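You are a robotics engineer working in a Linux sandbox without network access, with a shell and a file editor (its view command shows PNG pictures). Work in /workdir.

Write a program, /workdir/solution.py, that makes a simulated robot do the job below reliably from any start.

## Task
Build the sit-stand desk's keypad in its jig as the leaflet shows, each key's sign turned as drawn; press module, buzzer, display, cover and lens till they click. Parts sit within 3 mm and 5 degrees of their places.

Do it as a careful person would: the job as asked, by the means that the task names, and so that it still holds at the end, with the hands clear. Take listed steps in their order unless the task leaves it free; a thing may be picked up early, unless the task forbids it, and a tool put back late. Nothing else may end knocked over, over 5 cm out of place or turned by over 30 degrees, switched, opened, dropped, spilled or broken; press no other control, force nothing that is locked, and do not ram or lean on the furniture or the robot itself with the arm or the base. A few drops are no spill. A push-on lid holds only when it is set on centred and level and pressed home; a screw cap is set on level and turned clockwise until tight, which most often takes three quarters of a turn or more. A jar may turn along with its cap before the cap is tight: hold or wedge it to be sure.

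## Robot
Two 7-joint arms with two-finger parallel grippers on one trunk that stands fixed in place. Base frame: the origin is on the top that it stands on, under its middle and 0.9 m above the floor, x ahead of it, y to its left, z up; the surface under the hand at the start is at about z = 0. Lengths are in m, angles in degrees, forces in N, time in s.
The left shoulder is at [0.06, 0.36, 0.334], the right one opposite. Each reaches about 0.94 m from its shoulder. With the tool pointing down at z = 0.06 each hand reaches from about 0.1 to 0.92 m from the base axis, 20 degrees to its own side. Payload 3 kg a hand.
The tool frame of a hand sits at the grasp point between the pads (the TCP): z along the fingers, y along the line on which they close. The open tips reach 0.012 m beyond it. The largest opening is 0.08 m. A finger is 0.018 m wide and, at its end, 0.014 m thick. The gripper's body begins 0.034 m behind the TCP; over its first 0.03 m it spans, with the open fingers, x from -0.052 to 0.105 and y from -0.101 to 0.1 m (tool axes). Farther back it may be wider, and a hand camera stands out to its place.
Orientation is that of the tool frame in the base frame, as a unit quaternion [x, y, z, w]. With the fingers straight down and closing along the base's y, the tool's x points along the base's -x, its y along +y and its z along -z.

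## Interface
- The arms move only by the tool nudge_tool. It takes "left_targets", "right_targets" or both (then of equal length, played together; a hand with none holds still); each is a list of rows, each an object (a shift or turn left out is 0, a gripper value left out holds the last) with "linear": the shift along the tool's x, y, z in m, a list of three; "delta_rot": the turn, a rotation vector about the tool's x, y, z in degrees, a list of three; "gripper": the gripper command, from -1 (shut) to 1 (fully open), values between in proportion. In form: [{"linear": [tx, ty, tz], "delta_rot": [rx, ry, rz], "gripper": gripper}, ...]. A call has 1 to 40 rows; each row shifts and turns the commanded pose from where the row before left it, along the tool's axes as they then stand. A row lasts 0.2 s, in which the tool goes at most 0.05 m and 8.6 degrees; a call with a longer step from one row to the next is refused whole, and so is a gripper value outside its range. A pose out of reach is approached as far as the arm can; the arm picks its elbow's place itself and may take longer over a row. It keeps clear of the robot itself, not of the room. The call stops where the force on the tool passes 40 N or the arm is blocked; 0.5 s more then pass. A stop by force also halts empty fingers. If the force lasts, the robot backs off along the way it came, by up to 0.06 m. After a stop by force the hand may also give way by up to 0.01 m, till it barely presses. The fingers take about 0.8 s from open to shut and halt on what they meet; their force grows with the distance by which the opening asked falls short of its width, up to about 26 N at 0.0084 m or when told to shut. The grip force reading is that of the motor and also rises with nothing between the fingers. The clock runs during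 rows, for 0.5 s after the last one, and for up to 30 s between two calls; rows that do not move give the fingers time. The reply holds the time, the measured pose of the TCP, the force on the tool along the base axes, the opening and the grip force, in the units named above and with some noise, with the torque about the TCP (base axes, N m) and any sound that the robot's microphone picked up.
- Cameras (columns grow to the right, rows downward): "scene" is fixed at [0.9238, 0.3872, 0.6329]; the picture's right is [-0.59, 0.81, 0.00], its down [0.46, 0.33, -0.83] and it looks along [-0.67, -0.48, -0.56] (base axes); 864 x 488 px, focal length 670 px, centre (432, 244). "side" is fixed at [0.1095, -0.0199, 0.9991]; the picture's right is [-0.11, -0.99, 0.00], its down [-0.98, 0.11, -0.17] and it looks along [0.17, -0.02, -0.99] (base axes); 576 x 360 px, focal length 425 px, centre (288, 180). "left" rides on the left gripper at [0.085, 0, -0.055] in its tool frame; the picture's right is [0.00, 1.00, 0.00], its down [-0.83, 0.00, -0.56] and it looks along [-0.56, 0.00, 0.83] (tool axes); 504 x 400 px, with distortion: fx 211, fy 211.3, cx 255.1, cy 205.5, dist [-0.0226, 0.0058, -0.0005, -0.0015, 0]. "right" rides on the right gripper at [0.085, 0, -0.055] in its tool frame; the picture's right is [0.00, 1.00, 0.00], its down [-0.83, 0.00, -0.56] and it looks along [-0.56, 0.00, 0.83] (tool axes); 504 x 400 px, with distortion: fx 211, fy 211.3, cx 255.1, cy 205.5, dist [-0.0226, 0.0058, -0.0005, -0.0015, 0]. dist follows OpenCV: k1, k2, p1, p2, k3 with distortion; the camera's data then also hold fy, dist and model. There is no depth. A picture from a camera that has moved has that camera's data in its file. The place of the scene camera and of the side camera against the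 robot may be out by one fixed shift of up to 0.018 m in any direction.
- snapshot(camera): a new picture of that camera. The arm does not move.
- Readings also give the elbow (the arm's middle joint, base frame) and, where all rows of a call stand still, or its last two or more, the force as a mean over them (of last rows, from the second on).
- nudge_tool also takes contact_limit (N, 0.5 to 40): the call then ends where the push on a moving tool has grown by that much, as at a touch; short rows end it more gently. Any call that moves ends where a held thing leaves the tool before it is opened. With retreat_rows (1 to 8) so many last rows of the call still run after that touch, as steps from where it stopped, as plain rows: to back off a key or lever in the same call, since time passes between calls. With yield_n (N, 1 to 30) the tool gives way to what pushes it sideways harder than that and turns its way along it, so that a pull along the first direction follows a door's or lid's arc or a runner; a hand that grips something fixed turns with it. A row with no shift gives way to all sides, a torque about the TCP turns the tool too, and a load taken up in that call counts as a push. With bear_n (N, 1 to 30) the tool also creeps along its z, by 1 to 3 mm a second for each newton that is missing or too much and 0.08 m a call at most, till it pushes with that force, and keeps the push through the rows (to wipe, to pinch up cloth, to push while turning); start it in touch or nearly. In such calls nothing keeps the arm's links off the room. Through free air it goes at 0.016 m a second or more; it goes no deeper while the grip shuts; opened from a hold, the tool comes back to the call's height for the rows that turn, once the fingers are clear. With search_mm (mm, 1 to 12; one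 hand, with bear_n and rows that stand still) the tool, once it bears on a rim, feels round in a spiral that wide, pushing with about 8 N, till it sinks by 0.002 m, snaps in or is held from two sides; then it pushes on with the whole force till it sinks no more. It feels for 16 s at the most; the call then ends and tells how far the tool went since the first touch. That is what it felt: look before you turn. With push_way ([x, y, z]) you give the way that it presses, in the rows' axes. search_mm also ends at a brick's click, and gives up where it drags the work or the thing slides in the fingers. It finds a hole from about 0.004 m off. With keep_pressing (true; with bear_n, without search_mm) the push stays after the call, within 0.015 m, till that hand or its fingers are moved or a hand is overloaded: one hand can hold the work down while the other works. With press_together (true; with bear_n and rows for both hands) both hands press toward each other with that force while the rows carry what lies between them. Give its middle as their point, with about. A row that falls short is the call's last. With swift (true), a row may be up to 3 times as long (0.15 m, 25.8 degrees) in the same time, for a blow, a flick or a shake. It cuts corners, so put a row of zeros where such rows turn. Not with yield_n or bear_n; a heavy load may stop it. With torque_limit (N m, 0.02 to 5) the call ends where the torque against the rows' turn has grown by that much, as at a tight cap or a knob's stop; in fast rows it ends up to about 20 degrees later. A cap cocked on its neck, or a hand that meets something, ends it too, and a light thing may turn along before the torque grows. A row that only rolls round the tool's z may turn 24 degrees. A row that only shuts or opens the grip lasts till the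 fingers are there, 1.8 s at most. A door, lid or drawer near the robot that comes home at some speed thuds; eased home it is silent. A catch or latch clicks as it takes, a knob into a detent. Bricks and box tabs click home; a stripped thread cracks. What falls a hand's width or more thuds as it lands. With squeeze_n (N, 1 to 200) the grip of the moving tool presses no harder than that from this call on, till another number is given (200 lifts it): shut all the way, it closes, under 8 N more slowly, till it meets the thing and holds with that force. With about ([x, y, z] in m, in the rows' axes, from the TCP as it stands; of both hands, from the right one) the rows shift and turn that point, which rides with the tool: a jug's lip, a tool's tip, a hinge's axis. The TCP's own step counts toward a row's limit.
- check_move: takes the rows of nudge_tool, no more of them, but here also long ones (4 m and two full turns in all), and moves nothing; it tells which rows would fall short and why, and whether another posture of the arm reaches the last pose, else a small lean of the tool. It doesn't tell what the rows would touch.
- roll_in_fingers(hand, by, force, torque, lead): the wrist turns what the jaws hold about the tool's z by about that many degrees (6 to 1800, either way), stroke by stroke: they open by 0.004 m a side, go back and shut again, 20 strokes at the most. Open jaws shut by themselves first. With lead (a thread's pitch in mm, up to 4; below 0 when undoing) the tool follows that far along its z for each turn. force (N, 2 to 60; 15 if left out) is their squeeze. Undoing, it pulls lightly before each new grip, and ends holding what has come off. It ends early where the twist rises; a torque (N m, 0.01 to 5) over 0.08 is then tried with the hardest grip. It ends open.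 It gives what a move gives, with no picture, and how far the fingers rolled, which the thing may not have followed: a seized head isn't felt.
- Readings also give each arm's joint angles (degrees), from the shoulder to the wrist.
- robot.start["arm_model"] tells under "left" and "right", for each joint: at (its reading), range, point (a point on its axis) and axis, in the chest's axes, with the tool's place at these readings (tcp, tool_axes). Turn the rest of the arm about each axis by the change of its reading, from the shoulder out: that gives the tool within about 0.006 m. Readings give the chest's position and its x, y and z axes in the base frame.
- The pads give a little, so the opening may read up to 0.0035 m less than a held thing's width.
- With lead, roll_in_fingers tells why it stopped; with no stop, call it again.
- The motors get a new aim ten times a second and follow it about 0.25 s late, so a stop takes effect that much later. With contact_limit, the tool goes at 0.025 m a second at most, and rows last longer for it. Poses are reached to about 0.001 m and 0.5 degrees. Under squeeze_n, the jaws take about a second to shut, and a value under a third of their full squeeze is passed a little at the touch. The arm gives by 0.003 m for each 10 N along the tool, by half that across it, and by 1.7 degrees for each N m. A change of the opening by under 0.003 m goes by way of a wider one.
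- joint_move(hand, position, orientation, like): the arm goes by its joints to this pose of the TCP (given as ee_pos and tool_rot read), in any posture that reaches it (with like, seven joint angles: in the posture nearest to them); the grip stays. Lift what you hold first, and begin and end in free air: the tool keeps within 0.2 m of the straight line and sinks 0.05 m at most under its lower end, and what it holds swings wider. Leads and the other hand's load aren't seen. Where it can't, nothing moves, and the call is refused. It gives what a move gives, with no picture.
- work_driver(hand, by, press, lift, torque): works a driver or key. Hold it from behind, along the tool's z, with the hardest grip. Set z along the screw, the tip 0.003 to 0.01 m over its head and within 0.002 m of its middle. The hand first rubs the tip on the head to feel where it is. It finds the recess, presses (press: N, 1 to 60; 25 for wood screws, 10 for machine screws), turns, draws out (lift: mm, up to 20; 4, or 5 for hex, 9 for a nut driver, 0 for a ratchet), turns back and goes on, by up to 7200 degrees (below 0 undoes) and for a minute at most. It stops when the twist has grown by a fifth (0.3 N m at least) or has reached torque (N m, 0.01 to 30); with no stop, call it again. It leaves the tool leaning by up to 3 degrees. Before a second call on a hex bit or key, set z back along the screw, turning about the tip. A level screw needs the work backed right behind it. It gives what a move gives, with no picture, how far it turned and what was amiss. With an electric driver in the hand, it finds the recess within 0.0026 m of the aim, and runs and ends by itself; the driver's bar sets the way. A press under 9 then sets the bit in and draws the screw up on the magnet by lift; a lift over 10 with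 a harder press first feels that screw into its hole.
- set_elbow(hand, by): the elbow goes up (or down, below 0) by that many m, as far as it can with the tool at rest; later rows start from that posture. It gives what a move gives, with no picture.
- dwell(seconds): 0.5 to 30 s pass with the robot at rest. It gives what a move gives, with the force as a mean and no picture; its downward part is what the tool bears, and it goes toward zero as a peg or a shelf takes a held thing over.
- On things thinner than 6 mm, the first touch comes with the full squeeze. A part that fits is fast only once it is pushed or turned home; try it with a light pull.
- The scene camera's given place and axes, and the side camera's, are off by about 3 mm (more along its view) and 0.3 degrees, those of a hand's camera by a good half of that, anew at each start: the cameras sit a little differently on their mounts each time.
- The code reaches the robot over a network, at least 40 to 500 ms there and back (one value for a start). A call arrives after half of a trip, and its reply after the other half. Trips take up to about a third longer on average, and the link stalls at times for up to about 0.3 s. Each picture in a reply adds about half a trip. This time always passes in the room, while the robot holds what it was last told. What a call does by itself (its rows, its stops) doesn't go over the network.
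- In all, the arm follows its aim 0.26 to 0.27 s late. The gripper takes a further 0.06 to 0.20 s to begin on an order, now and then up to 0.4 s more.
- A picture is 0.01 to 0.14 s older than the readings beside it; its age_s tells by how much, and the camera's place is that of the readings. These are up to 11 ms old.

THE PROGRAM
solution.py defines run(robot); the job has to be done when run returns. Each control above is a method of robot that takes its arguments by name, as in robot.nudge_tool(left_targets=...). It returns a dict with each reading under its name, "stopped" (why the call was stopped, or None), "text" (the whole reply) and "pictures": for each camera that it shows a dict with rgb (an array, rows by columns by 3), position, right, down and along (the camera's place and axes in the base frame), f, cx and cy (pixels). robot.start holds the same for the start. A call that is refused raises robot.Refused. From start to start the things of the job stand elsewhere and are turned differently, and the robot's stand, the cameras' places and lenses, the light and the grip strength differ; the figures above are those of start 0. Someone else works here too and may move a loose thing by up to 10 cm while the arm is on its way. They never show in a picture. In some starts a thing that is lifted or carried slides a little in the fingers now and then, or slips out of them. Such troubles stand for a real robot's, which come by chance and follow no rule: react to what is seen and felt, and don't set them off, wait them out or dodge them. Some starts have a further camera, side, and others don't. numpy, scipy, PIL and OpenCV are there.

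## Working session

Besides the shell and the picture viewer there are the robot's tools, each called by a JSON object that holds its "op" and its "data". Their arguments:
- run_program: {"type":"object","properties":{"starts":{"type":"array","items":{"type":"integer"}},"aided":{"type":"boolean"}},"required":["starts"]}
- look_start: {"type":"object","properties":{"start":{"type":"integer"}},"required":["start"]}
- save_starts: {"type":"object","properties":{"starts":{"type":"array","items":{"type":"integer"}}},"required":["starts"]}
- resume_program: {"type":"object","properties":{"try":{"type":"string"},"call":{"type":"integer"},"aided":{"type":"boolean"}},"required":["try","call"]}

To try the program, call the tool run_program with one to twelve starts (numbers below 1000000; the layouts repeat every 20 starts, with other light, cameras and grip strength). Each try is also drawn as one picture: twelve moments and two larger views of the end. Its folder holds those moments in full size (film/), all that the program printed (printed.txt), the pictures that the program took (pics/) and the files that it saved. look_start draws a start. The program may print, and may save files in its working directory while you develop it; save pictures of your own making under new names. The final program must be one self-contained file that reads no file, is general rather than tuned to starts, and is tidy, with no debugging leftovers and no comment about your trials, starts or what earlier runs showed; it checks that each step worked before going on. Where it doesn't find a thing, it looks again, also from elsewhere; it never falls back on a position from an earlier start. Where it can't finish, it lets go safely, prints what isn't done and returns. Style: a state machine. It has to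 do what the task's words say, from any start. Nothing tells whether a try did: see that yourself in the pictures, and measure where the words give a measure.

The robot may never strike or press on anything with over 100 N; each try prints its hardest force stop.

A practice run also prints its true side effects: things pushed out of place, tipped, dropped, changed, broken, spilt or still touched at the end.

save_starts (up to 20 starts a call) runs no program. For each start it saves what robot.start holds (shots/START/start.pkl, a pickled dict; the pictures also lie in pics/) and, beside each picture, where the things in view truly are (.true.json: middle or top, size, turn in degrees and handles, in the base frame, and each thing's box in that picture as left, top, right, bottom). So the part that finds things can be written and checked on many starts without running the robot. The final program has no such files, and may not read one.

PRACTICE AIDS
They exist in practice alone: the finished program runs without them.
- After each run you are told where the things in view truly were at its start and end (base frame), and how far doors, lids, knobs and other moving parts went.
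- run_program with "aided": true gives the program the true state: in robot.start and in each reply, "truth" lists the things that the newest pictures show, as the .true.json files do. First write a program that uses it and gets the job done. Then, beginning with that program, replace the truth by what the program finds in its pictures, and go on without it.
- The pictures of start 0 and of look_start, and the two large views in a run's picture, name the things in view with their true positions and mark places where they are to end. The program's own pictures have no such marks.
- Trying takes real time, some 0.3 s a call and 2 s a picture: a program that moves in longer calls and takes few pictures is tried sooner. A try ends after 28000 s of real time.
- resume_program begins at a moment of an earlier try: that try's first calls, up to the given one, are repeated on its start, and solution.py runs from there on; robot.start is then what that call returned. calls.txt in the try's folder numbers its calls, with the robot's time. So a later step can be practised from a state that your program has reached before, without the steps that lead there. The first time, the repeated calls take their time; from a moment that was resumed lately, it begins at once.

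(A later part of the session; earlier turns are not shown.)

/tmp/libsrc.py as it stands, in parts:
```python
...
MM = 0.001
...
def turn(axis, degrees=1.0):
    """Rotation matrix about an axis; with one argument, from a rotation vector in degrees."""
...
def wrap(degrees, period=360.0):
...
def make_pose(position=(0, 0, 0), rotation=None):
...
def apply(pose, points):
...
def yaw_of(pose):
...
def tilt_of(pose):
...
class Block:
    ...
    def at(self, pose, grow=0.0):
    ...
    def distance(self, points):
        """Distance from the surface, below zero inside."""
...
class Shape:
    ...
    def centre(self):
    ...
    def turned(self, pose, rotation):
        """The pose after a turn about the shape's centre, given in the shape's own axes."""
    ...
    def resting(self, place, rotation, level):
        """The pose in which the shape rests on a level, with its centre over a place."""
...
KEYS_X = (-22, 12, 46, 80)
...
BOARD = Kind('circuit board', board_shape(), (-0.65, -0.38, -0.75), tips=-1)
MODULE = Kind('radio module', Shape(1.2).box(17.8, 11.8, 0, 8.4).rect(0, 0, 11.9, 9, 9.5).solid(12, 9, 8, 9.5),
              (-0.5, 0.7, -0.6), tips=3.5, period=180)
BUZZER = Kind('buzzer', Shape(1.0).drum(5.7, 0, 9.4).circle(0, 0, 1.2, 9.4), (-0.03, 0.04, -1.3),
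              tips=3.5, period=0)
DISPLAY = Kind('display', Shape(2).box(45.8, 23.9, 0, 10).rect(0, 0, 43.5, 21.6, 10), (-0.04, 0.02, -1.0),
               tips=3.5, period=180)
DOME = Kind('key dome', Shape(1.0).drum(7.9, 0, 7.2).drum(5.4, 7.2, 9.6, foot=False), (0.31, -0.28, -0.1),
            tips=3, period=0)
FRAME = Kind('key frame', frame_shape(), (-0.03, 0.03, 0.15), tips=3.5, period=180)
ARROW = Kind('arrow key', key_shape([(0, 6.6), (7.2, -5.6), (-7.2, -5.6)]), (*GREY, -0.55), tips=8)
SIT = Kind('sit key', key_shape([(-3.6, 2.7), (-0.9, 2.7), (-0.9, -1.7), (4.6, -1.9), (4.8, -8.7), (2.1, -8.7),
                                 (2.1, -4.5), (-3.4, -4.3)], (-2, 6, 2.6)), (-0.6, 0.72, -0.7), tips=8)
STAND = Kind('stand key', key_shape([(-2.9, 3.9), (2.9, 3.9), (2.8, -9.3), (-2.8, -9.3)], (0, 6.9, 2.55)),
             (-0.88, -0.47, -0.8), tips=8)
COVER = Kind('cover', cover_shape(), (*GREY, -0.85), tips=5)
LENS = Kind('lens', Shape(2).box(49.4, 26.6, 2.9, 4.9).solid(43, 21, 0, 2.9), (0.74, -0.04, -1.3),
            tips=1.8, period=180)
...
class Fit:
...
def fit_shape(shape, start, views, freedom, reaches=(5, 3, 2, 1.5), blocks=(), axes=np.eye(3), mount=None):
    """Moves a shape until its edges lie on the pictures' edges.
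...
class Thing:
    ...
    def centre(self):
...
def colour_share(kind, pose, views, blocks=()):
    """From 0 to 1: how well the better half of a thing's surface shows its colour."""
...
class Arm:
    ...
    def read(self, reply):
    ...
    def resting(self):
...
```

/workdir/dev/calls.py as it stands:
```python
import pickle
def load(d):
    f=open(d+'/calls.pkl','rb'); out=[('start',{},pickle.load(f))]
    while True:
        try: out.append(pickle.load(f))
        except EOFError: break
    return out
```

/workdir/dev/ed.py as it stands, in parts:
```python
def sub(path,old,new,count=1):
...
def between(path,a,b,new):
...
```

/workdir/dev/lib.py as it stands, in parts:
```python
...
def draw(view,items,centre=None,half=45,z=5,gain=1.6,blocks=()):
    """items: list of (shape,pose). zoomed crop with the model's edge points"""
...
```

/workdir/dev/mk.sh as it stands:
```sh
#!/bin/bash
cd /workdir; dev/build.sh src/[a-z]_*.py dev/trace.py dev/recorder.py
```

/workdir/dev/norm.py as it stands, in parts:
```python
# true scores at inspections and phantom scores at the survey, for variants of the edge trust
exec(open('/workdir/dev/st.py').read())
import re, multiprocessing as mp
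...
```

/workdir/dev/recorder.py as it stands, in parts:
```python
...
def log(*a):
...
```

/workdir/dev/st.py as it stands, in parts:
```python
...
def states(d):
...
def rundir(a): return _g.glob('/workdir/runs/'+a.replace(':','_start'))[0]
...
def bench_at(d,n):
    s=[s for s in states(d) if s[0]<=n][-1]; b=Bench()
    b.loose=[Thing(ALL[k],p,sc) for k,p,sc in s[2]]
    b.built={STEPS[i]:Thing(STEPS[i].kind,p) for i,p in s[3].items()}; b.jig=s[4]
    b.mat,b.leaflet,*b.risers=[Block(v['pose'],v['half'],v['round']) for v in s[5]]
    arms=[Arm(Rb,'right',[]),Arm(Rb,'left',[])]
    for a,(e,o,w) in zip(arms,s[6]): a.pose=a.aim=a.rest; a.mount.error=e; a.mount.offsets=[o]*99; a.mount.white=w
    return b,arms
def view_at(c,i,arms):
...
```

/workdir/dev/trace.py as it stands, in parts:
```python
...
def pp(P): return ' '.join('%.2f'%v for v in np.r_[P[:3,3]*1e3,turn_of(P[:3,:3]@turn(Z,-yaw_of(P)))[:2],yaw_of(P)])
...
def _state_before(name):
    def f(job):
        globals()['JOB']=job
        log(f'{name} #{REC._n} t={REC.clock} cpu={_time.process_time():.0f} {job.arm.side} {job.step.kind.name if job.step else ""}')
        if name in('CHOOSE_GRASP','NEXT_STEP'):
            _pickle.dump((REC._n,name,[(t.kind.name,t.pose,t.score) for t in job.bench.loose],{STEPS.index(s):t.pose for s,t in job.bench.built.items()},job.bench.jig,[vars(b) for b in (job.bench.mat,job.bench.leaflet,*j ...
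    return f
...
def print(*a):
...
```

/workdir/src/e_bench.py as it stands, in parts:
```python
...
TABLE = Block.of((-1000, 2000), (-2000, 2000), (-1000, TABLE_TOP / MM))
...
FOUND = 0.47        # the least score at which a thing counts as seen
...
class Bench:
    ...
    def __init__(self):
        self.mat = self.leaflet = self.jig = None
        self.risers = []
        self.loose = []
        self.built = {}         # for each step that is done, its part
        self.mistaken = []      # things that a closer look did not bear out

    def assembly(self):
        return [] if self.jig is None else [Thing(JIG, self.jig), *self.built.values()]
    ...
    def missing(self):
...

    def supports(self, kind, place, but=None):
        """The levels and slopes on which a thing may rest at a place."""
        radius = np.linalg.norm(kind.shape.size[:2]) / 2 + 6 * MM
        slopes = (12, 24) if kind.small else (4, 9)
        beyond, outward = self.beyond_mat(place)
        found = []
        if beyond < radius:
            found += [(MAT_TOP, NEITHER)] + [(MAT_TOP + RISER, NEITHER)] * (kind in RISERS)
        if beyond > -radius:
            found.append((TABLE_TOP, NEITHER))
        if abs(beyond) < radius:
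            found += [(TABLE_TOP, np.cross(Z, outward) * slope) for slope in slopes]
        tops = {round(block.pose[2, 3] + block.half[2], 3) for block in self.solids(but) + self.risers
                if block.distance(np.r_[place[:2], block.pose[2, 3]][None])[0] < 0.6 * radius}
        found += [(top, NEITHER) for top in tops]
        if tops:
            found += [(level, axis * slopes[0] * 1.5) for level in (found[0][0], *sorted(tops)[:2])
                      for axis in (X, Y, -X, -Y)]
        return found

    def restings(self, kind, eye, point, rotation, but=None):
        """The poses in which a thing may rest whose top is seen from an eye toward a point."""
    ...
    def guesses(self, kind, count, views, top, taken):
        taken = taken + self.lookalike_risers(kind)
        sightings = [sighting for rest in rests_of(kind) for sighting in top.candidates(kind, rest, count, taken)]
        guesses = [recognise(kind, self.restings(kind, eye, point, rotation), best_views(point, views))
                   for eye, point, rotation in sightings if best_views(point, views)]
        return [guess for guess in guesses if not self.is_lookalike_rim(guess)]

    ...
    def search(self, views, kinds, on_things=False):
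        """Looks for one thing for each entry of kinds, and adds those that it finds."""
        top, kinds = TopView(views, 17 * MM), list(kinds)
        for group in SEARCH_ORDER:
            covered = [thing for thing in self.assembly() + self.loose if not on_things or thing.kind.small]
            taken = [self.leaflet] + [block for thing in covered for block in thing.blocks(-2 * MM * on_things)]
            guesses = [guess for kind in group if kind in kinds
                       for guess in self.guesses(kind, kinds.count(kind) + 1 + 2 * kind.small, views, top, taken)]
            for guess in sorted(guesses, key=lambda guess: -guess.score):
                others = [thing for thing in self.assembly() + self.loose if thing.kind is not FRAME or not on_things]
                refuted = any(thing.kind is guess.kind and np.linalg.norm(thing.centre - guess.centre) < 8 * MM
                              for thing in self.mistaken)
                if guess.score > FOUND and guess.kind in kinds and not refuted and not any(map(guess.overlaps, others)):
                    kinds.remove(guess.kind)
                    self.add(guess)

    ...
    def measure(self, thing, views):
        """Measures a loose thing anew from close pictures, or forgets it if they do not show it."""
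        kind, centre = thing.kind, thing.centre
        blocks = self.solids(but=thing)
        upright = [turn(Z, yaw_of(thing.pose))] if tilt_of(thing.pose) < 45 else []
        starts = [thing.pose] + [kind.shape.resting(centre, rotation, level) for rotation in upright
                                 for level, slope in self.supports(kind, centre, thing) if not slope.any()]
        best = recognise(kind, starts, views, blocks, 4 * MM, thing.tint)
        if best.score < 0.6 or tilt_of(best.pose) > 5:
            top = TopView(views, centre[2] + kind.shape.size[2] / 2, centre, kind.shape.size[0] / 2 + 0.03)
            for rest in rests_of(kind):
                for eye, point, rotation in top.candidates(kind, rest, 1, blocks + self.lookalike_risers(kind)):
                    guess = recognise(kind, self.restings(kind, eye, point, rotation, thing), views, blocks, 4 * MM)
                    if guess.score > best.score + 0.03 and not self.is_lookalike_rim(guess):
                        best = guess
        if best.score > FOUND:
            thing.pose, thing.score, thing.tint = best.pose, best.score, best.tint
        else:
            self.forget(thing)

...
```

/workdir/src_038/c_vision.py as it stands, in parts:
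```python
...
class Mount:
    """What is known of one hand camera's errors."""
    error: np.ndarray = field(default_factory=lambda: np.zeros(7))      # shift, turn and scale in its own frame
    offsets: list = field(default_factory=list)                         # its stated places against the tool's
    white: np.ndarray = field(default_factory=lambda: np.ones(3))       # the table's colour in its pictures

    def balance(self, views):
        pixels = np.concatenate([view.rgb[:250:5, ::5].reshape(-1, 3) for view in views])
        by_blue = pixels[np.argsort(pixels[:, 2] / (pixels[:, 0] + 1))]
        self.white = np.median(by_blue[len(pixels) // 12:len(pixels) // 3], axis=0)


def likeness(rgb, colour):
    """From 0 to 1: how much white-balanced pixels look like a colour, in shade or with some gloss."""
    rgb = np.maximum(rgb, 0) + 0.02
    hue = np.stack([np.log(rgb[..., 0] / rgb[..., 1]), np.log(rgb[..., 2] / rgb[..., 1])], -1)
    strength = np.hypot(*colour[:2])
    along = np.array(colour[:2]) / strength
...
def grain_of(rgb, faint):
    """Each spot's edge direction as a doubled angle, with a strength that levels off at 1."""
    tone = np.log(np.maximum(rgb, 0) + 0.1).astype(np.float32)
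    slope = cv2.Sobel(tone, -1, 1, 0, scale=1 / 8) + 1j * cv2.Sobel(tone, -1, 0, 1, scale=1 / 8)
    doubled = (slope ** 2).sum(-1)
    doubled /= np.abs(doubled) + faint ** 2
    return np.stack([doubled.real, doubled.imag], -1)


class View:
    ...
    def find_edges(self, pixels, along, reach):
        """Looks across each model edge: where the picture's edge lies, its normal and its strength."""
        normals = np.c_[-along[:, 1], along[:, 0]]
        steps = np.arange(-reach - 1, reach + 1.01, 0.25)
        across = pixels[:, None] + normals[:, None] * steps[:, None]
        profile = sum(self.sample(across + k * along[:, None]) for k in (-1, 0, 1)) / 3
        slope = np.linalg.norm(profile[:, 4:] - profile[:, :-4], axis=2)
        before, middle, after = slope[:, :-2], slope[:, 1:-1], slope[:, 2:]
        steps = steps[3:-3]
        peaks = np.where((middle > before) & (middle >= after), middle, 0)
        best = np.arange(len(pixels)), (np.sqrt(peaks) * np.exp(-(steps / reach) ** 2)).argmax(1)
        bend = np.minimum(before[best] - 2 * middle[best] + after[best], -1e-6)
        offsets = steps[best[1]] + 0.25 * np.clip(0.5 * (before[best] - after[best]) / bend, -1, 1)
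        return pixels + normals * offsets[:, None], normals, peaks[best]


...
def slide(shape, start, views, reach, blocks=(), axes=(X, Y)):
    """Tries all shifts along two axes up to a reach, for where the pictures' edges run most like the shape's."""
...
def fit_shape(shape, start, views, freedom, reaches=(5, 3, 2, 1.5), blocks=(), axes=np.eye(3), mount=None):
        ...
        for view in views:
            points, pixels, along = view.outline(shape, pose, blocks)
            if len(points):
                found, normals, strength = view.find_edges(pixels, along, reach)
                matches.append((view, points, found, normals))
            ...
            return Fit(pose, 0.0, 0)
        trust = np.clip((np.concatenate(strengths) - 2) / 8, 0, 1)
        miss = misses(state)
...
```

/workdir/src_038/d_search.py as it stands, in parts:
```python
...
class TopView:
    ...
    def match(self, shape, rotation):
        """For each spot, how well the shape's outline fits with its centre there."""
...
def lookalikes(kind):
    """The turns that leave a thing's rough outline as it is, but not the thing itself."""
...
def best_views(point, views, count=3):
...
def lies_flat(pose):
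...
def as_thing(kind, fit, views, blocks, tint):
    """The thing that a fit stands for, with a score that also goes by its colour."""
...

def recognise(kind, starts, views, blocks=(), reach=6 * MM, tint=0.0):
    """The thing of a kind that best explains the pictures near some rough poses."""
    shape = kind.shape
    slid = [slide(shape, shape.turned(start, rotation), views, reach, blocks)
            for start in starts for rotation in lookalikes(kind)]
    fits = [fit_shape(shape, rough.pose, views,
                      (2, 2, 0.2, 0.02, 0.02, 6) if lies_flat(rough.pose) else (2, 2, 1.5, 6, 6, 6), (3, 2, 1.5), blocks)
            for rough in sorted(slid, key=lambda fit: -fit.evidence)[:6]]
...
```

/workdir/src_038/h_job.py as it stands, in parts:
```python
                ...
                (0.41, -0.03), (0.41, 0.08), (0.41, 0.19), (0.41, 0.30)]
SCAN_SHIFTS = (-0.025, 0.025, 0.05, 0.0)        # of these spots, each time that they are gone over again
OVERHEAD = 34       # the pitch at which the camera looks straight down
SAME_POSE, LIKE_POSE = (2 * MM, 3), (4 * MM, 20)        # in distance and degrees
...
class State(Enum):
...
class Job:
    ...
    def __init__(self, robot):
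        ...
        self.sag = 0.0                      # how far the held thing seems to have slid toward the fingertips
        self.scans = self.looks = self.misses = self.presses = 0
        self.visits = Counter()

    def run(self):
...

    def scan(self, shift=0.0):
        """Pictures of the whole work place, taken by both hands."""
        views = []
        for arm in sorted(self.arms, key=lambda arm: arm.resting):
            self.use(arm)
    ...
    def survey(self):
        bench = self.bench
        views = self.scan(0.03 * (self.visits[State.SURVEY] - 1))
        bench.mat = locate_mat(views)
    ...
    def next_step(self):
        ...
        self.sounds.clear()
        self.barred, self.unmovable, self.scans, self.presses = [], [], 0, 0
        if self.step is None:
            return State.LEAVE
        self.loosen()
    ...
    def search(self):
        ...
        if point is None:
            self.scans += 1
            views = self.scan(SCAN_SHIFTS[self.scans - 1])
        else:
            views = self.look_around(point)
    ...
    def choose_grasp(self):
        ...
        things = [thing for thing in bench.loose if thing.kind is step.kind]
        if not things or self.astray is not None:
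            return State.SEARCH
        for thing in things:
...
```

```bash
cd /workdir; python3 - <<'E'
exec(open('dev/ed.py').read())
sub('src/c_vision.py','''    white: np.ndarray = field(default_factory=lambda: np.ones(3))       # the table's colour in its pictures
''','''    white: np.ndarray = field(default_factory=lambda: np.ones(3))       # the table's colour in its pictures
    contrast: float = 48.0      # the steepness of its clearest edges, which is less if it is dim or blurred
''')
sub('src/c_vision.py','''        self.white = np.median(by_blue[len(pixels) // 12:len(pixels) // 3], axis=0)
''','''        self.white = np.median(by_blue[len(pixels) // 12:len(pixels) // 3], axis=0)
        self.contrast = np.percentile([np.linalg.norm(slopes_of(view.rgb[:250]), axis=2) for view in views], 99)


def slopes_of(image):
    """The slope at each spot as a complex number."""
    return cv2.Sobel(image, -1, 1, 0, scale=1 / 8) + 1j * cv2.Sobel(image, -1, 0, 1, scale=1 / 8)
''')
sub('src/c_vision.py','''    tone = np.log(np.maximum(rgb, 0) + 0.1).astype(np.float32)
    slope = cv2.Sobel(tone, -1, 1, 0, scale=1 / 8) + 1j * cv2.Sobel(tone, -1, 0, 1, scale=1 / 8)
    doubled = (slope ** 2).sum(-1)
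''','''    doubled = (slopes_of(np.log(np.maximum(rgb, 0) + 0.1).astype(np.float32)) ** 2).sum(-1)
''')
sub('src/c_vision.py','normals, peaks[best]','normals, peaks[best] / self.mount.contrast')
sub('src/c_vision.py','(np.concatenate(strengths) - 2) / 8','(np.concatenate(strengths) - 0.04) / 0.17')
sub('src/d_search.py','''    shape = kind.shape
    slid = [slide(shape, shape.turned(start, rotation), views, reach, blocks)
            for start in starts for rotation in lookalikes(kind)]
''','''    shape = kind.shape
    repeats = np.array([0, -1, 1] if kind is FRAME else [0]) * (KEYS_X[1] - KEYS_X[0]) * MM     # of its row of holes
    slid = [slide(shape, shape.turned(start @ make_pose(along * X), rotation), views, reach, blocks)
            for start in starts for along in repeats for rotation in lookalikes(kind)]
''')
sub('src/e_bench.py','''        self.mistaken = []      # things that a closer look did not bear out
''','''        self.mistaken = []      # things that a closer look did not bear out
        self.least = FOUND      # the score that a thing needs; it is eased while a part stays unfound
''')
sub('src/e_bench.py','''                if guess.score > FOUND and guess.kind in kinds and not refuted and not any(map(guess.overlaps, others)):
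''','''                if (guess.score > self.least and guess.kind in kinds
                        and not refuted and not any(map(guess.overlaps, others))):
''')
sub('src/e_bench.py','''        if best.score > FOUND:
''','''        if best.score > self.least:
''')
sub('src/h_job.py','''SCAN_SHIFTS = (-0.025, 0.025, 0.05, 0.0)        # of these spots, each time that they are gone over again
''','''SCAN_SHIFTS = (0.0, -0.025, 0.025, 0.05)        # of these spots, each time that they are gone over
''')
sub('src/h_job.py','''        self.scans = self.looks = self.misses = self.presses = 0
''','''        self.scans = self.looks = self.misses = self.presses = 0
        self.scan_shifts = itertools.cycle(SCAN_SHIFTS)
''')
sub('src/h_job.py','''    def scan(self, shift=0.0):
        """Pictures of the whole work place, taken by both hands."""
        views = []
''','''    def scan(self):
        """Pictures of the whole work place, taken by both hands."""
        views, shift = [], next(self.scan_shifts)
''')
sub('src/h_job.py','self.scan(0.03 * (self.visits[State.SURVEY] - 1))','self.scan()')
sub('src/h_job.py','''            self.scans += 1
            views = self.scan(SCAN_SHIFTS[self.scans - 1])
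''','''            bench.least = FOUND - 0.03 * self.scans
            self.scans += 1
            views = self.scan()
''')
sub('src/h_job.py','''        self.barred, self.unmovable, self.scans, self.presses = [], [], 0, 0
''','''        self.barred, self.unmovable, self.scans, self.presses = [], [], 0, 0
        self.bench.least = FOUND
''')
sub('src/h_job.py','''        if not things or self.astray is not None:
''','''        if not things or self.astray is not None or bench.missing() and not self.visits[State.SEARCH]:
''')
sub('dev/trace.py','a.mount.white) for a in job.arms]','a.mount.white,a.mount.contrast) for a in job.arms]')
sub('dev/st.py','for a,(e,o,w) in zip(arms,s[6]): a.pose','for a,(e,o,w,*k) in zip(arms,s[6]): a.mount.contrast=(k or [48.0])[0]; a.pose')
E
dev/mk.sh; cat > /tmp/m.py <<'E'
exec(open('/workdir/dev/st.py').read())
d=rundir('038:66'); c=load(d); b,arms=bench_at(d,507)
first=states(d)[0][0]
for side,arm in zip(('right','left'),arms):
    arm.mount.balance([view_at(c,i,arms) for i in [i for i in range(10,first) if c[i][0]=='snapshot' and c[i][1]['camera']==side][:9]]); print(arm.mount.contrast,arm.mount.white)
V=[view_at(c,i,arms) for i in range(508,517) if c[i][0]=='snapshot']; print(len(V),[k.name for k in b.missing()])
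t0=time.time(); n=len(b.loose); b.search(V,b.missing()); b.search(V,b.missing(),True)
for t in b.loose[n:]: print(t.kind.name,pp(t.pose),t.score)
print(time.time()-t0)
E
python3 /tmp/m.py; sed -n 117,150p runs/038_start66/log.txt | cut -c1-140
```

```text
2269 solution.py
33.185947 [130.0224   118.095146  89.0608  ]
38.74672 [132.90465  121.476814  94.44288 ]
2 ['key dome', 'key frame']
key frame 355.34 36.29 9.05 0.00 0.00 95.43 0.7563541857810535
key dome 363.71 -10.17 18.68 -47.36 150.79 -146.16 0.6882581783896702
3.3270325660705566
NEXT_STEP #273 t=385.5 cpu=64 left buzzer
CHOOSE_GRASP #273 t=385.5 cpu=64 left display
   plan right display shift cost 19.1 open 60 grasp 201.26 243.05 23.32 20.75 17.84 150.20
INSPECT #276 t=394.2 cpu=66 right display
   measure display 201.61 245.86 8.87 -1.02 -1.42 59.86 0.66 moved 7.0 2
CHOOSE_GRASP #285 t=414.0 cpu=66 right display
   plan right display direct cost 2.2 open 60 grasp 201.23 246.13 24.36 -1.02 -1.42 149.86
INSPECT #286 t=414.0 cpu=66 right display
   measure display 199.14 246.86 14.97 49.89 160.75 88.14 0.78 moved 6.7 2
CHOOSE_GRASP #293 t=420.7 cpu=67 right display
   plan right display shift cost 17.3 open 60 grasp 201.53 244.93 21.51 16.33 20.45 148.39
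INSPECT #294 t=420.7 cpu=68 right display
   measure display 201.30 246.19 8.47 -0.94 -1.32 59.65 0.65 moved 6.9 2
CHOOSE_GRASP #301 t=428.5 cpu=69 right display
   plan right display direct cost 2.2 open 60 grasp 200.95 246.44 23.96 -0.94 -1.32 149.65
INSPECT #302 t=428.5 cpu=69 right display
   measure display 198.97 246.79 14.99 42.13 162.76 93.93 0.77 moved 7.0 2
CHOOSE_GRASP #309 t=435.3 cpu=69 right display
   plan right display shift cost 17.3 open 60 grasp 201.32 244.78 21.52 16.94 20.05 148.27
INSPECT #310 t=435.3 cpu=70 right display
   measure display 201.54 246.09 8.61 -1.01 -1.31 60.00 0.65 moved 6.9 2
CHOOSE_GRASP #317 t=442.8 cpu=71 right display
   plan right display direct cost 2.2 open 60 grasp 201.19 246.37 24.10 -1.01 -1.31 150.00
INSPECT #318 t=442.8 cpu=71 right display
   measure display 199.14 246.87 15.29 42.37 163.01 93.68 0.76 moved 7.2 2
CHOOSE_GRASP #325 t=449.6 cpu=72 right display
   plan right display shift cost 17.4 open 60 grasp 201.48 244.90 21.82 16.79 20.15 148.36
INSPECT #326 t=449.6 cpu=73 right display
   measure display 201.62 246.02 8.66 -1.07 -1.39 60.02 0.65 moved 7.1 2
CHOOSE_GRASP #333 t=457.5 cpu=74 right display
   plan right display direct cost 2.3 open 60 grasp 201.24 246.31 24.15 -1.07 -1.39 150.02
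INSPECT #334 t=457.5 cpu=74 right display
   measure display 199.15 246.71 15.01 46.95 162.08 90.29 0.77 moved 6.9 2
CHOOSE_GRASP #341 t=464.4 cpu=75 right display
```

```bash
cd /workdir; python3 - <<'E'
import json,glob
for s in range(20):
    seen={}
    for f in sorted(glob.glob(f'shots/{s}/pics/*.true.json')):
        d=json.load(open(f))
        for t in (d if isinstance(d,list) else d.get('things',d)):
            if t.get('tilt',0)>20: seen[t['name'],tuple(t['centre'])]=(t['tilt'],t.get('foot_top_z'))
    print(s,[(k[0][-7:],k[1],v) for k,v in seen.items()])
E
sed -n 150,165p runs/038_start66/log.txt | cut -c1-140; sed -n 221,262p runs/038_start75/log.txt | cut -c1-140
```

```text
0 []
1 []
2 [('ey dome', (0.45, 0.312, 0.005), (180, [0.0, 0.01])), (' keycap', (0.433, 0.092, 0.014), (22, [0.0, 0.027]))]
3 []
4 [('ey dome', (0.328, 0.373, 0.008), (90, [-0.002, 0.017])), ('buzzer', (0.494, 0.127, 0.005), (180, [0.0, 0.01]))]
5 [('ey dome', (0.334, 0.373, 0.008), (90, [-0.003, 0.019])), (' keycap', (0.222, -0.268, 0.014), (21, [0.0, 0.027]))]
6 []
7 [('ey dome', (0.186, 0.233, 0.008), (90, [-0.001, 0.017])), (' keycap', (0.216, -0.266, 0.015), (25, [0.0, 0.029]))]
8 []
9 [('buzzer', (0.502, 0.267, 0.005), (180, [0.0, 0.01]))]
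10 [(' keycap', (0.212, -0.22, 0.013), (23, [0.0, 0.026]))]
11 [(' keycap', (0.188, -0.312, 0.014), (23, [0.0, 0.028]))]
12 []
13 [('ey dome', (0.122, 0.063, 0.005), (180, [0.0, 0.01])), ('ey dome', (0.12, 0.113, 0.005), (180, [0.0, 0.01]))]
14 [('ey dome', (0.183, 0.196, 0.008), (90, [-0.003, 0.019]))]
15 [(' keycap', (0.189, -0.205, 0.014), (29, [0.0, 0.028]))]
16 [('ey dome', (0.438, 0.029, 0.008), (90, [-0.003, 0.019]))]
17 [('ey dome', (0.183, 0.011, 0.008), (90, [-0.002, 0.017])), ('ey dome', (0.176, -0.112, 0.005), (180, [0.0, 0.01]))]
18 [('ey dome', (0.345, 0.369, 0.008), (90, [-0.001, 0.017]))]
19 []
CHOOSE_GRASP #341 t=464.4 cpu=75 right display
   plan right display shift cost 17.4 open 60 grasp 201.50 244.79 21.54 16.39 20.41 148.43
INSPECT #342 t=464.4 cpu=76 right display
   measure display 201.31 245.97 8.35 -0.97 -1.18 59.96 0.64 moved 7.0 2
CHOOSE_GRASP #349 t=471.9 cpu=76 right display
   plan right display direct cost 2.2 open 60 grasp 200.99 246.24 23.85 -0.97 -1.18 149.96
INSPECT #350 t=471.9 cpu=76 right display
   measure display 201.50 246.23 8.37 -0.98 -1.18 59.65 0.57 moved 0.3 2
PICK #358 t=478.6 cpu=77 right display
   feel True  {'limit': 4, 'step': 0.004} 202.30 246.10 32.40 -0.80 -1.21 150.09 [0.1, -0.4, 0.0]
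   settle [0.5, 0.3, 0.3] 0.2
   feel True  {'limit': 4} 201.40 246.40 23.90 -1.38 -1.17 150.09 [0.3, 0.0, -1.2]
   closed 45.2
   feel True  {'limit': 8, 'step': 0.004} 201.30 246.60 36.00 -1.38 -1.17 150.09 [-0.8, -0.4, 0.0]
CARRY #366 t=493.1 cpu=77 right display
   inhand [-0.0, -0.1, -0.4] [0.0, 0.1, -0.0] 0.60 107
NEXT_STEP #483 t=516.1 cpu=69 left key dome
CHOOSE_GRASP #483 t=516.1 cpu=69 left key dome
   plan left key dome shift cost 21.1 open 23 grasp 211.96 201.95 24.90 14.34 21.75 150.51
INSPECT #484 t=516.1 cpu=71 left key dome
   measure key dome 210.48 202.64 16.53 -103.18 -144.07 106.98 0.76 moved 1.1 2
CHOOSE_GRASP #491 t=526.9 cpu=71 left key dome
   plan left key dome shift cost 19.0 open 30 grasp 212.13 201.70 24.39 12.58 22.75 151.88
PICK #492 t=526.9 cpu=73 left key dome
   feel True  {'limit': 4, 'step': 0.004} 213.90 199.70 31.30 12.28 22.33 152.35 [0.0, 0.3, 0.0]
   settle [-0.2, -0.1, -0.3] 0.2
   feel True  {'limit': 4} 212.40 201.60 24.10 12.40 22.74 151.73 [-0.1, 0.1, -0.1]
   closed 14.4
   feel True  {'limit': 8, 'step': 0.004} 211.70 201.50 35.90 12.51 22.71 151.73 [-0.2, -0.4, 0.3]
LAY_DOWN #501 t=541.3 cpu=73 left key dome
   feel True   348.40 114.20 28.80 24.62 42.99 -29.72 [-0.5, 0.0, 1.0]
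   feel False  {'step': 0.001} 348.90 114.90 22.80 24.50 43.02 -29.72 [0.2, -0.6, 0.1]
CHOOSE_GRASP #508 t=555.4 cpu=73 left key dome
SEARCH #508 t=555.4 cpu=73 left key dome
   found key dome 336.46 123.04 16.87 44.49 78.23 60.37 0.57
CHOOSE_GRASP #517 t=561.4 cpu=74 left key dome
   plan left key dome shift cost 1.5 open 30 grasp 340.43 120.78 24.90 24.22 42.59 -29.63
INSPECT #518 t=561.4 cpu=75 left key dome
   measure key dome 336.90 122.93 16.82 44.87 78.02 60.09 0.61 moved 0.5 2
CHOOSE_GRASP #526 t=569.2 cpu=75 left key dome
   plan left key dome shift cost -0.0 open 30 grasp 340.86 120.66 24.86 24.43 42.48 -29.91
PICK #527 t=569.2 cpu=76 left key dome
   feel True  {'limit': 4, 'step': 0.004} 345.20 118.30 30.50 24.56 42.47 -29.94 [0.8, -0.7, 0.1]
   settle [0.4, -0.0, 0.6] 0.1
   feel True  {'limit': 4} 340.90 120.70 24.30 24.56 42.47 -29.94 [0.7, -0.1, 0.4]
   closed 14.9
   feel True  {'limit': 8, 'step': 0.004} 341.00 120.90 36.10 24.56 42.47 -29.94 [-0.1, 0.1, -0.2]
LAY_DOWN #535 t=581.5 cpu=76 left key dome
   feel True   346.40 123.40 29.70 -13.03 22.57 -149.79 [0.1, -1.2, -0.8]
   feel False  {'step': 0.001} 347.20 124.10 22.90 -13.03 22.57 -149.79 [-0.2, 0.2, 1.1]
CHOOSE_GRASP #542 t=593.7 cpu=76 left key dome
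SEARCH #542 t=593.7 cpu=76 left key dome
   found key dome 340.69 121.32 8.97 0.00 -0.00 -0.00 0.56
CHOOSE_GRASP #551 t=601.8 cpu=77 left key dome
   plan left key dome direct cost 0.3 open 30 grasp 340.69 121.32 23.97 0.00 -0.00 -135.00
INSPECT #553 t=601.8 cpu=77 left key dome
   measure key dome 340.91 120.87 9.03 -0.00 0.00 -0.01 0.66 moved 0.5 2
CHOOSE_GRASP #561 t=609.6 cpu=78 left key dome
```

```bash
cd /workdir; cat > /tmp/m.py <<'E'
exec(open('/workdir/dev/st.py').read())
ims=[]
for a,lo,hi,xy,kind in (('038:75',484,492,(0.21,0.203),DOME),('038:66',484,493,(0.205,0.174),DOME),('038:66',286,301,(0.201,0.246),DISPLAY)):
    d=rundir(a); c=load(d); b,arms=bench_at(d,lo)
    T=[t for n,kw,r in c[1:hi] for t in r.get('truth') or [] if 'centre' in t and np.hypot(t['centre'][0]-xy[0],t['centre'][1]-xy[1])<0.005]
    print(a,T[-1])
    t=min([t for t in b.loose if t.kind is kind],key=lambda t:np.linalg.norm(t.centre[:2]-xy))
    V=[view_at(c,i,arms) for i in range(lo,hi+1) if c[i][0]=='snapshot'][:2]
    h=25 if kind is DOME else 50
    ims.append(np.hstack([draw(v,[(s,t.pose)],centre=t.centre,half=h,z=150//h) for v in V for s in (None,kind.shape)]))
cv2.imwrite('v/m.png',np.vstack(ims))
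E
python3 /tmp/m.py
```

```text
038:75 {'name': 'key dome', 'centre': [0.21, 0.203, 0.013], 'size': [0.016, 0.016, 0.01], 'yaw': 146.0, 'tilt': 0, 'foot_top_z': [0.008, 0.018]}
038:66 {'name': 'key dome', 'centre': [0.205, 0.174, 0.013], 'size': [0.016, 0.016, 0.01], 'yaw': 43.0, 'tilt': 0, 'foot_top_z': [0.008, 0.018]}
038:66 {'name': 'height display', 'centre': [0.201, 0.246, 0.013], 'size': [0.046, 0.024, 0.01], 'yaw': -120.0, 'tilt': 0, 'foot_top_z': [0.008, 0.018]}
```

View /workdir/v/m.png

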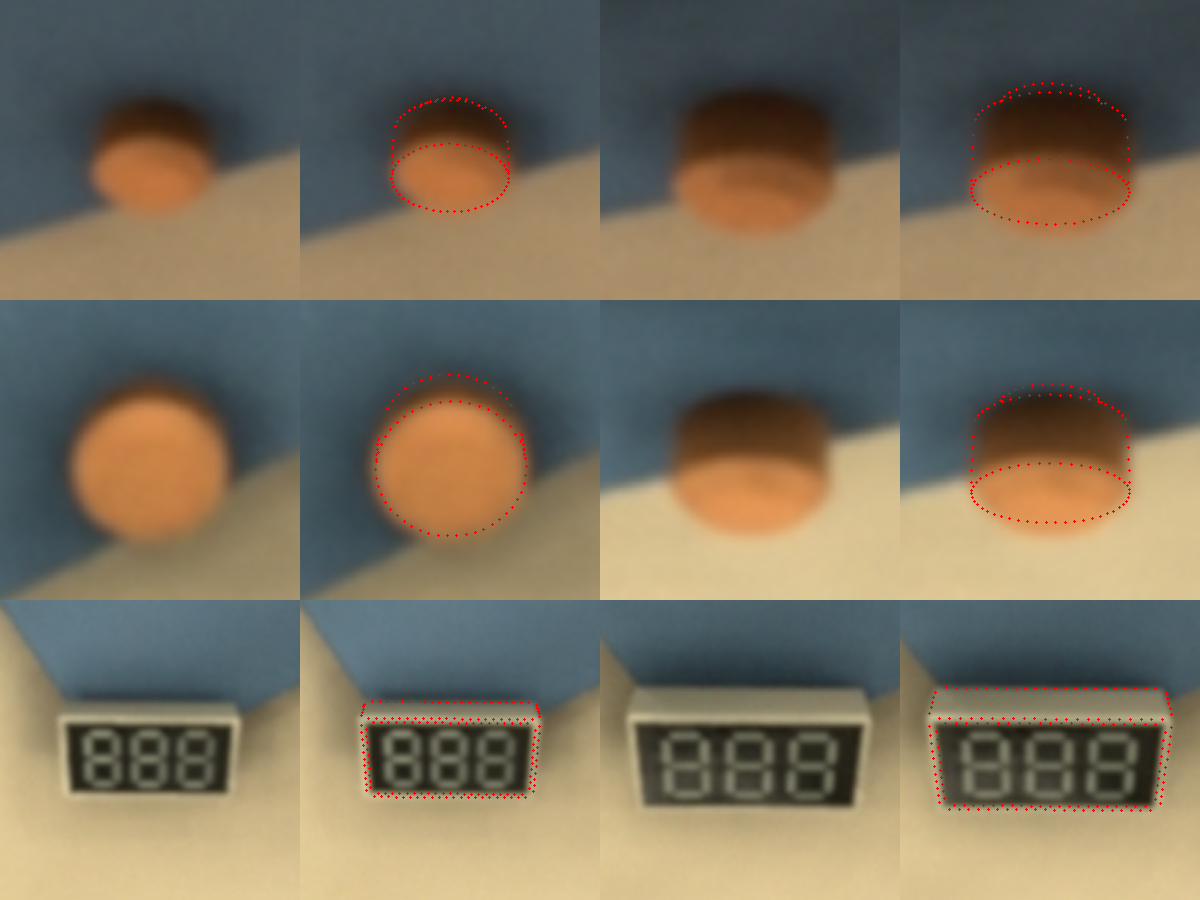

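```bash
cd /workdir; python3 - <<'E'
exec(open('dev/ed.py').read())
between('src/d_search.py','def recognise(',None,'''def recognise(kind, starts, views, ground, blocks=(), reach=6 * MM, tint=0.0):
    """The thing of a kind that best explains the pictures near some rough poses, without sinking into the ground."""
    shape = kind.shape

    def fit_from(start, freedom, reaches):
        fit = fit_shape(shape, start, views, freedom, reaches, blocks)
        sunk = min(0, *(block.distance(apply(fit.pose, shape.skin)).min() for block in ground))
        return Fit(fit.pose, fit.score * np.exp(-(sunk / (3 * MM)) ** 4), fit.count)

    repeats = np.array([0, -1, 1] if kind is FRAME else [0]) * (KEYS_X[1] - KEYS_X[0]) * MM     # of its row of holes
    slid = [slide(shape, shape.turned(start @ make_pose(along * X), rotation), views, reach, blocks)
            for start in starts for along in repeats for rotation in lookalikes(kind)]
    fits = [fit_from(fit.pose, (2, 2, 0.2, 0.02, 0.02, 6) if lies_flat(fit.pose) else (2, 2, 1.5, 6, 6, 6), (3, 2, 1.5))
            for fit in sorted(slid, key=lambda fit: -fit.evidence)[:6]]
    fit = max(fits, key=lambda fit: fit.evidence * (1.1 if lies_flat(fit.pose) else 1))
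    freer = fit_from(fit.pose, (1, 1, 1, 4, 4, 3), (2, 1.5))
    return as_thing(kind, freer if freer.score > fit.score + 0.06 else fit, views, blocks, tint)
''')
sub('src/e_bench.py','''    def supports(self, kind''','''    def ground(self):
        """The table, and the mat as far as it surely reaches."""
        return [TABLE, self.mat.at(np.eye(4), -3 * MM * (X + Y))]

    def supports(self, kind''')
sub('src/e_bench.py','''self.restings(kind, eye, point, rotation), best_views(point, views))''','''self.restings(kind, eye, point, rotation), best_views(point, views), self.ground())''')
sub('src/e_bench.py','''recognise(kind, starts, views, blocks, 4 * MM, thing.tint)''','''recognise(kind, starts, views, self.ground(), blocks, 4 * MM, thing.tint)''')
sub('src/e_bench.py','''                    guess = recognise(kind, self.restings(kind, eye, point, rotation, thing), views, blocks, 4 * MM)
''','''                    starts = self.restings(kind, eye, point, rotation, thing)
                    guess = recognise(kind, starts, views, self.ground(), blocks, 4 * MM)
''')
E
cat > dev/surv.py <<'E'
# survey and inspections replayed against the truth: python3 dev/surv.py OUT run:start ...
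exec(open('/workdir/dev/st.py').read())
import re, multiprocessing as mp
cv2.setNumThreads(1)
TR={'circuit board':BOARD,'radio module':MODULE,'buzzer':BUZZER,'height display':DISPLAY,'key dome':DOME,'key frame':FRAME,'arrow keycap':ARROW,'sit keycap':SIT,'stand keycap':STAND,'keypad cover':COVER,'display lens':LENS}
def judge(t,truth):
    T=[x for x in truth if TR.get(x['name']) is t.kind]
    if not T: return '?'
    x=min(T,key=lambda x:np.linalg.norm(t.centre-x['centre'])); e=np.linalg.norm(t.centre-x['centre']-MM*Z)*1e3; dt=abs(tilt_of(t.pose)-x['tilt'])
    dy=abs(wrap(yaw_of(t.pose)-x['yaw'],t.kind.period)) if t.kind.period and x['tilt']<45 else 0
    return '' if e<3 and dt<12 and dy<8 else 'BAD %s %s e%.1f tilt %.0f/%d dy%.0f s%.2f'%(t.kind.name,np.round(t.centre*1e3),e,tilt_of(t.pose),x['tilt'],dy,t.score)
def job(a):
    d=rundir(a); c=load(d); first=states(d)[0][0]; b,arms=bench_at(d,first); V=[]; out=[]
    for side,arm in zip(('right','left'),arms):
        own=[view_at(c,i,arms) for i in [i for i in range(10,first) if c[i][0]=='snapshot' and c[i][1]['camera']==side][:9]]
        arm.mount.balance(own); V+=own
    truth=list({(t['name'],tuple(t['centre'])):t for n,kw,r in c[1:first] for t in r.get('truth') or [] if t['name'] in TR}.values())
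    old=[judge(t,truth) for t in b.loose]+['missing '+k.name for k in b.missing()]
    b.loose=[]; b.risers=[]; b.search(V,b.missing())
    new=[judge(t,truth) for t in b.loose]+['missing '+k.name for k in b.missing()]
    out.append('%s survey old %s\n                 new %s min %.2f'%(a,[x for x in old if x],[x for x in new if x],min(t.score for t in b.loose)))
    L=open(d+'/log.txt').read().split('\n'); n=0
    for k,l in enumerate(L):
        m=re.match(r'INSPECT #(\d+)',l)
        if not m or not L[k-1].startswith('   plan') and not L[k-2].startswith('   plan'): continue
        pl=L[k-1] if L[k-1].startswith('   plan') else L[k-2]
        lo=int(m.group(1)); end=int(next(re.match(r'[A-Z_]+ #(\d+)',x).group(1) for x in L[k+1:] if re.match(r'[A-Z_]+ #',x)))
        idx=[i for i in range(lo+1,end+1) if c[i][0]=='snapshot']
        if not idx: continue
        bb,_=bench_at(d,lo); g=np.array(pl.split('grasp')[1].split()[:3],float)*MM
        t=min([t for t in bb.loose if t.kind.name in pl],key=lambda t:np.linalg.norm(t.centre-g),default=None)
        if t is None: continue
        truth=c[idx[-1]][2].get('truth') or []
        ba,_=bench_at(d,end); o=[x for x in ba.loose if x.kind is t.kind and np.linalg.norm(x.centre-t.centre)<0.04]
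        o=judge(min(o,key=lambda x:np.linalg.norm(x.centre-t.centre)),truth) if o else 'gone'
        bb.measure(t,[view_at(c,i,arms) for i in idx]); j=judge(t,truth) if t in bb.loose else 'gone'; n+=1
        if (o or j) and j!='?': out.append('     #%d old %s | new %s'%(lo,o,j))
    return '\n'.join(out)+'\n     %d inspections'%n
if __name__=='__main__':
    with mp.Pool(2) as p, open(sys.argv[1],'w',buffering=1) as f:
        for r in p.imap(job,sys.argv[2:]): f.write(r+'\n')
E
dev/mk.sh; nohup python3 dev/surv.py /tmp/s1.txt 038:{75,66,69,60,61,63,65,68,71,72,74,93} 037:{53,62,73,82,96,110,113,116,130,150,170} > /tmp/s1.err 2>&1 &
sleep 560; cat /tmp/s1.err /tmp/s1.txt | cut -c1-260
```

```text
2277 solution.py
038:75 survey old ['BAD key dome [210. 204.  11.] e2.7 tilt 178/0 dy0 s0.76', 'missing display', 'missing arrow key']
                 new ['missing display', 'missing arrow key'] min 0.54
     #484 old BAD key dome [210. 203.  12.] e2.3 tilt 177/0 dy0 s0.76 | new 
     #736 old gone | new 
     #896 old gone | new 
     #1055 old gone | new 
     18 inspections
038:66 survey old ['BAD key dome [205. 174.  11.] e2.7 tilt 178/0 dy0 s0.77', 'BAD display [200. 246.  10.] e3.8 tilt 168/0 dy83 s0.64']
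                 new [] min 0.49
     #286 old BAD display [200. 247.  10.] e4.1 tilt 168/0 dy28 s0.78 | new 
     #302 old BAD display [200. 247.  10.] e4.1 tilt 168/0 dy34 s0.77 | new 
     #318 old BAD display [200. 247.  10.] e3.8 tilt 168/0 dy34 s0.76 | new 
     #334 old BAD display [200. 246.  10.] e4.0 tilt 169/0 dy30 s0.77 | new 
     #484 old BAD key dome [205. 174.  11.] e2.7 tilt 176/0 dy0 s0.73 | new 
     #520 old BAD key dome [364. -10.  14.] e2.6 tilt 180/164 dy0 s0.72 | new BAD key dome [364. -10.  14.] e2.6 tilt 180/164 dy0 s0.70
     #605 old  | new BAD key dome [365.  -9.  14.] e1.3 tilt 168/180 dy0 s0.63
     #614 old BAD key dome [365.  -9.  13.] e1.6 tilt 167/180 dy0 s0.65 | new 
     #747 old BAD key dome [365.  -7.  11.] e3.1 tilt 170/180 dy0 s0.74 | new 
     #767 old BAD key dome [365.  -7.  11.] e3.3 tilt 164/180 dy0 s0.64 | new 
     #790 old BAD key dome [365.  -8.  13.] e1.0 tilt 167/180 dy0 s0.55 | new BAD key dome [365.  -8.  13.] e1.0 tilt 167/180 dy0 s0.49
     50 inspections
038:69 survey old []
                 new [] min 0.53
     20 inspections
038:60 survey old []
                 new [] min 0.74
     18 inspections
038:61 survey old []
                 new [] min 0.67
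     16 inspections
038:63 survey old ['BAD key dome [316. 346.  11.] e2.7 tilt 179/0 dy0 s0.84']
                 new [] min 0.55
     #163 old  | new gone
     18 inspections
038:65 survey old []
                 new [] min 0.61
     19 inspections
038:68 survey old []
                 new [] min 0.55
     16 inspections
038:71 survey old []
                 new [] min 0.52
     17 inspections
038:72 survey old []
                 new [] min 0.57
     17 inspections
038:74 survey old []
                 new [] min 0.71
     18 inspections
038:93 survey old []
                 new [] min 0.67
     26 inspections
037:53 survey old []
                 new [] min 0.70
     29 inspections
037:62 survey old ['BAD arrow key [433.  92.  15.] e0.3 tilt 22/22 dy93 s0.52']
                 new ['BAD arrow key [433.  92.  15.] e0.4 tilt 22/22 dy93 s0.54'] min 0.54
     22 inspections
037:73 survey old []
                 new [] min 0.63
     #353 old BAD key dome [170. 444.  13.] e0.9 tilt 179/0 dy0 s0.92 | new BAD key dome [170. 444.  13.] e0.9 tilt 179/0 dy0 s0.91
     #710 old BAD key dome [170. 444.  13.] e0.9 tilt 179/0 dy0 s0.96 | new BAD key dome [170. 444.  13.] e0.9 tilt 179/0 dy0 s0.96
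     28 inspections
037:82 survey old []
                 new [] min 0.65
     22 inspections
037:96 survey old []
                 new [] min 0.65
     19 inspections
037:110 survey old []
                 new [] min 0.58
     #396 old gone | new gone
     #669 old gone | new gone
     26 inspections
037:113 survey old []
                 new [] min 0.70
     #691 old gone | new gone
     31 inspections
037:116 survey old []
                 new [] min 0.63
     #535 old gone | new gone
     21 inspections
037:130 survey old []
                 new [] min 0.62
     #157 old gone | new gone
     20 inspections
037:150 survey old ['BAD display [167. 246.  11.] e3.2 tilt 169/0 dy35 s0.68', 'BAD key dome [433.  76.   6.] e1.3 tilt 20/0 dy0 s0.56']
                 new ['BAD display [177. 240.  32.] e21.0 tilt 91/0 dy88 s0.56'] min 0.56
     #536 old BAD key dome [405. 308.  14.] e0.7 tilt 180/0 dy0 s0.69 | new BAD key dome [405. 308.  14.] e0.7 tilt 180/0 dy0 s0.69
     31 inspections
037:170 survey old []
                 new [] min 0.51
     21 inspections
```

```bash
cd /workdir; cat > /tmp/m.py <<'E'
exec(open('/workdir/dev/surv.py').read().split("def job")[0])
def setup(a):
    d=rundir(a); c=load(d); first=states(d)[0][0]; b,arms=bench_at(d,first); V=[]
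    for side,arm in zip(('right','left'),arms):
        own=[view_at(c,i,arms) for i in [i for i in range(10,first) if c[i][0]=='snapshot' and c[i][1]['camera']==side][:9]]
        arm.mount.balance(own); V+=own
    truth=list({(t['name'],tuple(t['centre'])):t for n,kw,r in c[1:first] for t in r.get('truth') or [] if t['name'] in TR}.values())
    return d,c,b,arms,V,truth
def true_pose(kind,truth,xy):
    x=min([t for t in truth if TR[t['name']] is kind],key=lambda t:np.hypot(t['centre'][0]-xy[0],t['centre'][1]-xy[1])); print('  truth',x['centre'],x['yaw'],x['tilt'])
    return kind.shape.resting(np.array(x['centre']),turn(Z,x['yaw']),x['foot_top_z'][0]+MM)
rows=[]
def row(V,kind,P,h):
    r=[draw(v,[(s,P)],centre=apply(P,kind.shape.centre),half=h,z=120//h) for v in V[:3] for s in (None,kind.shape)]
    rows.append(np.hstack(r+[r[0]*0]*(6-len(r))))
if __name__=='__main__':
  for a,kind,xy,span in (('038:63',None,None,(163,172)),('037:73',DOME,(.17,.444),(353,362)),('037:150',DISPLAY,(.167,.246),None),('038:75',DISPLAY,(.263,.325),None),('038:75',ARROW,(.189,-.205),None)):
    d,c,b,arms,V,truth=setup(a); print(a)
    if kind is None:
        L=open(d+'/log.txt').read().split('\n'); k=next(i for i,l in enumerate(L) if l.startswith('INSPECT #163')); print(L[k-1],'\n',L[k+1]); kind=DOME; xy=np.array(L[k-1].split('grasp')[1].split()[:2],float)*MM
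    P=true_pose(kind,truth,xy)
    W=[view_at(c,i,arms) for i in range(*span) if c[i][0]=='snapshot'] if span else best_views(apply(P,kind.shape.centre),V)
    for R in lookalikes(kind):
        f=fit_shape(kind.shape,kind.shape.turned(P,R),W,(2,2,.2,.02,.02,6),(3,2,1.5)); print('   ',pp(f.pose),'%.2f'%f.score,f.count,'ev %.1f'%f.evidence,'tint %.2f'%colour_share(kind,f.pose,W),'sunk %.1f'%(1e3*min(bl.distance(apply(f.pose,kind.shape.skin)).min() for bl in b.ground())))
    row(W,kind,P,20 if kind is DOME else 40)
  cv2.imwrite('v/m.png',np.vstack(rows))
E
cp /tmp/m.py dev/look.py; python3 /tmp/m.py
```

```text
038:63
   plan right radio module direct cost 1.5 open 26 grasp 390.05 327.78 24.33 0.00 0.00 58.31 
    measure radio module 390.13 327.75 8.84 -0.00 0.00 58.55 0.59 moved 0.1 2
  truth [0.358, 0.322, 0.013] -6.0 0
    357.99 321.74 9.06 0.00 0.00 -6.01 0.77 220 ev 104.1 tint 0.98 sunk 0.1
    357.79 320.63 18.40 -179.13 17.71 -5.30 0.79 152 ev 75.1 tint 0.97 sunk -0.2
037:73
  truth [0.17, 0.444, 0.013] 48.0 0
    169.84 444.06 9.10 -0.00 0.00 47.99 0.55 175 ev 43.5 tint 0.92 sunk 0.1
    169.93 444.26 18.54 111.97 -140.94 -151.07 0.83 107 ev 57.0 tint 0.92 sunk -0.1
037:150
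  truth [0.167, 0.246, 0.013] 105.0 0
    166.96 245.73 8.86 0.00 -0.00 105.30 0.54 411 ev 96.9 tint 0.67 sunk -0.1
    166.82 245.78 19.05 52.60 172.14 40.62 0.54 257 ev 62.8 tint 0.69 sunk 0.1
038:75
  truth [0.263, 0.325, 0.005] -11.0 0
    263.27 325.19 1.02 0.00 -0.00 -10.49 0.45 469 ev 71.6 tint 0.66 sunk 0.5
    263.82 324.64 11.03 81.82 160.33 135.51 0.52 278 ev 59.9 tint 0.64 sunk 0.5
038:75
  truth [0.189, -0.205, 0.014] 96.0 29
    188.77 -204.28 1.04 -0.00 0.00 98.80 0.33 470 ev 15.0 tint 0.94 sunk -6.0
    189.24 -204.22 0.96 -0.00 0.00 -171.85 0.34 469 ev 20.7 tint 0.94 sunk -6.4
    189.27 -204.27 0.96 -0.00 0.00 7.04 0.34 468 ev 18.6 tint 0.94 sunk -6.2
    189.22 -204.27 1.01 -0.00 0.00 -82.44 0.34 467 ev 20.8 tint 0.94 sunk -6.2
    189.06 -204.92 16.37 140.77 112.18 -19.29 0.32 429 ev 9.3 tint 0.93 sunk -3.4
    189.06 -204.92 16.37 140.94 111.96 160.53 0.32 429 ev 9.3 tint 0.93 sunk -3.4
    189.06 -204.92 16.37 159.04 84.30 -130.51 0.32 429 ev 9.1 tint 0.93 sunk -3.4
    189.06 -204.92 16.37 140.83 112.10 70.65 0.32 429 ev 9.3 tint 0.93 sunk -3.4
```

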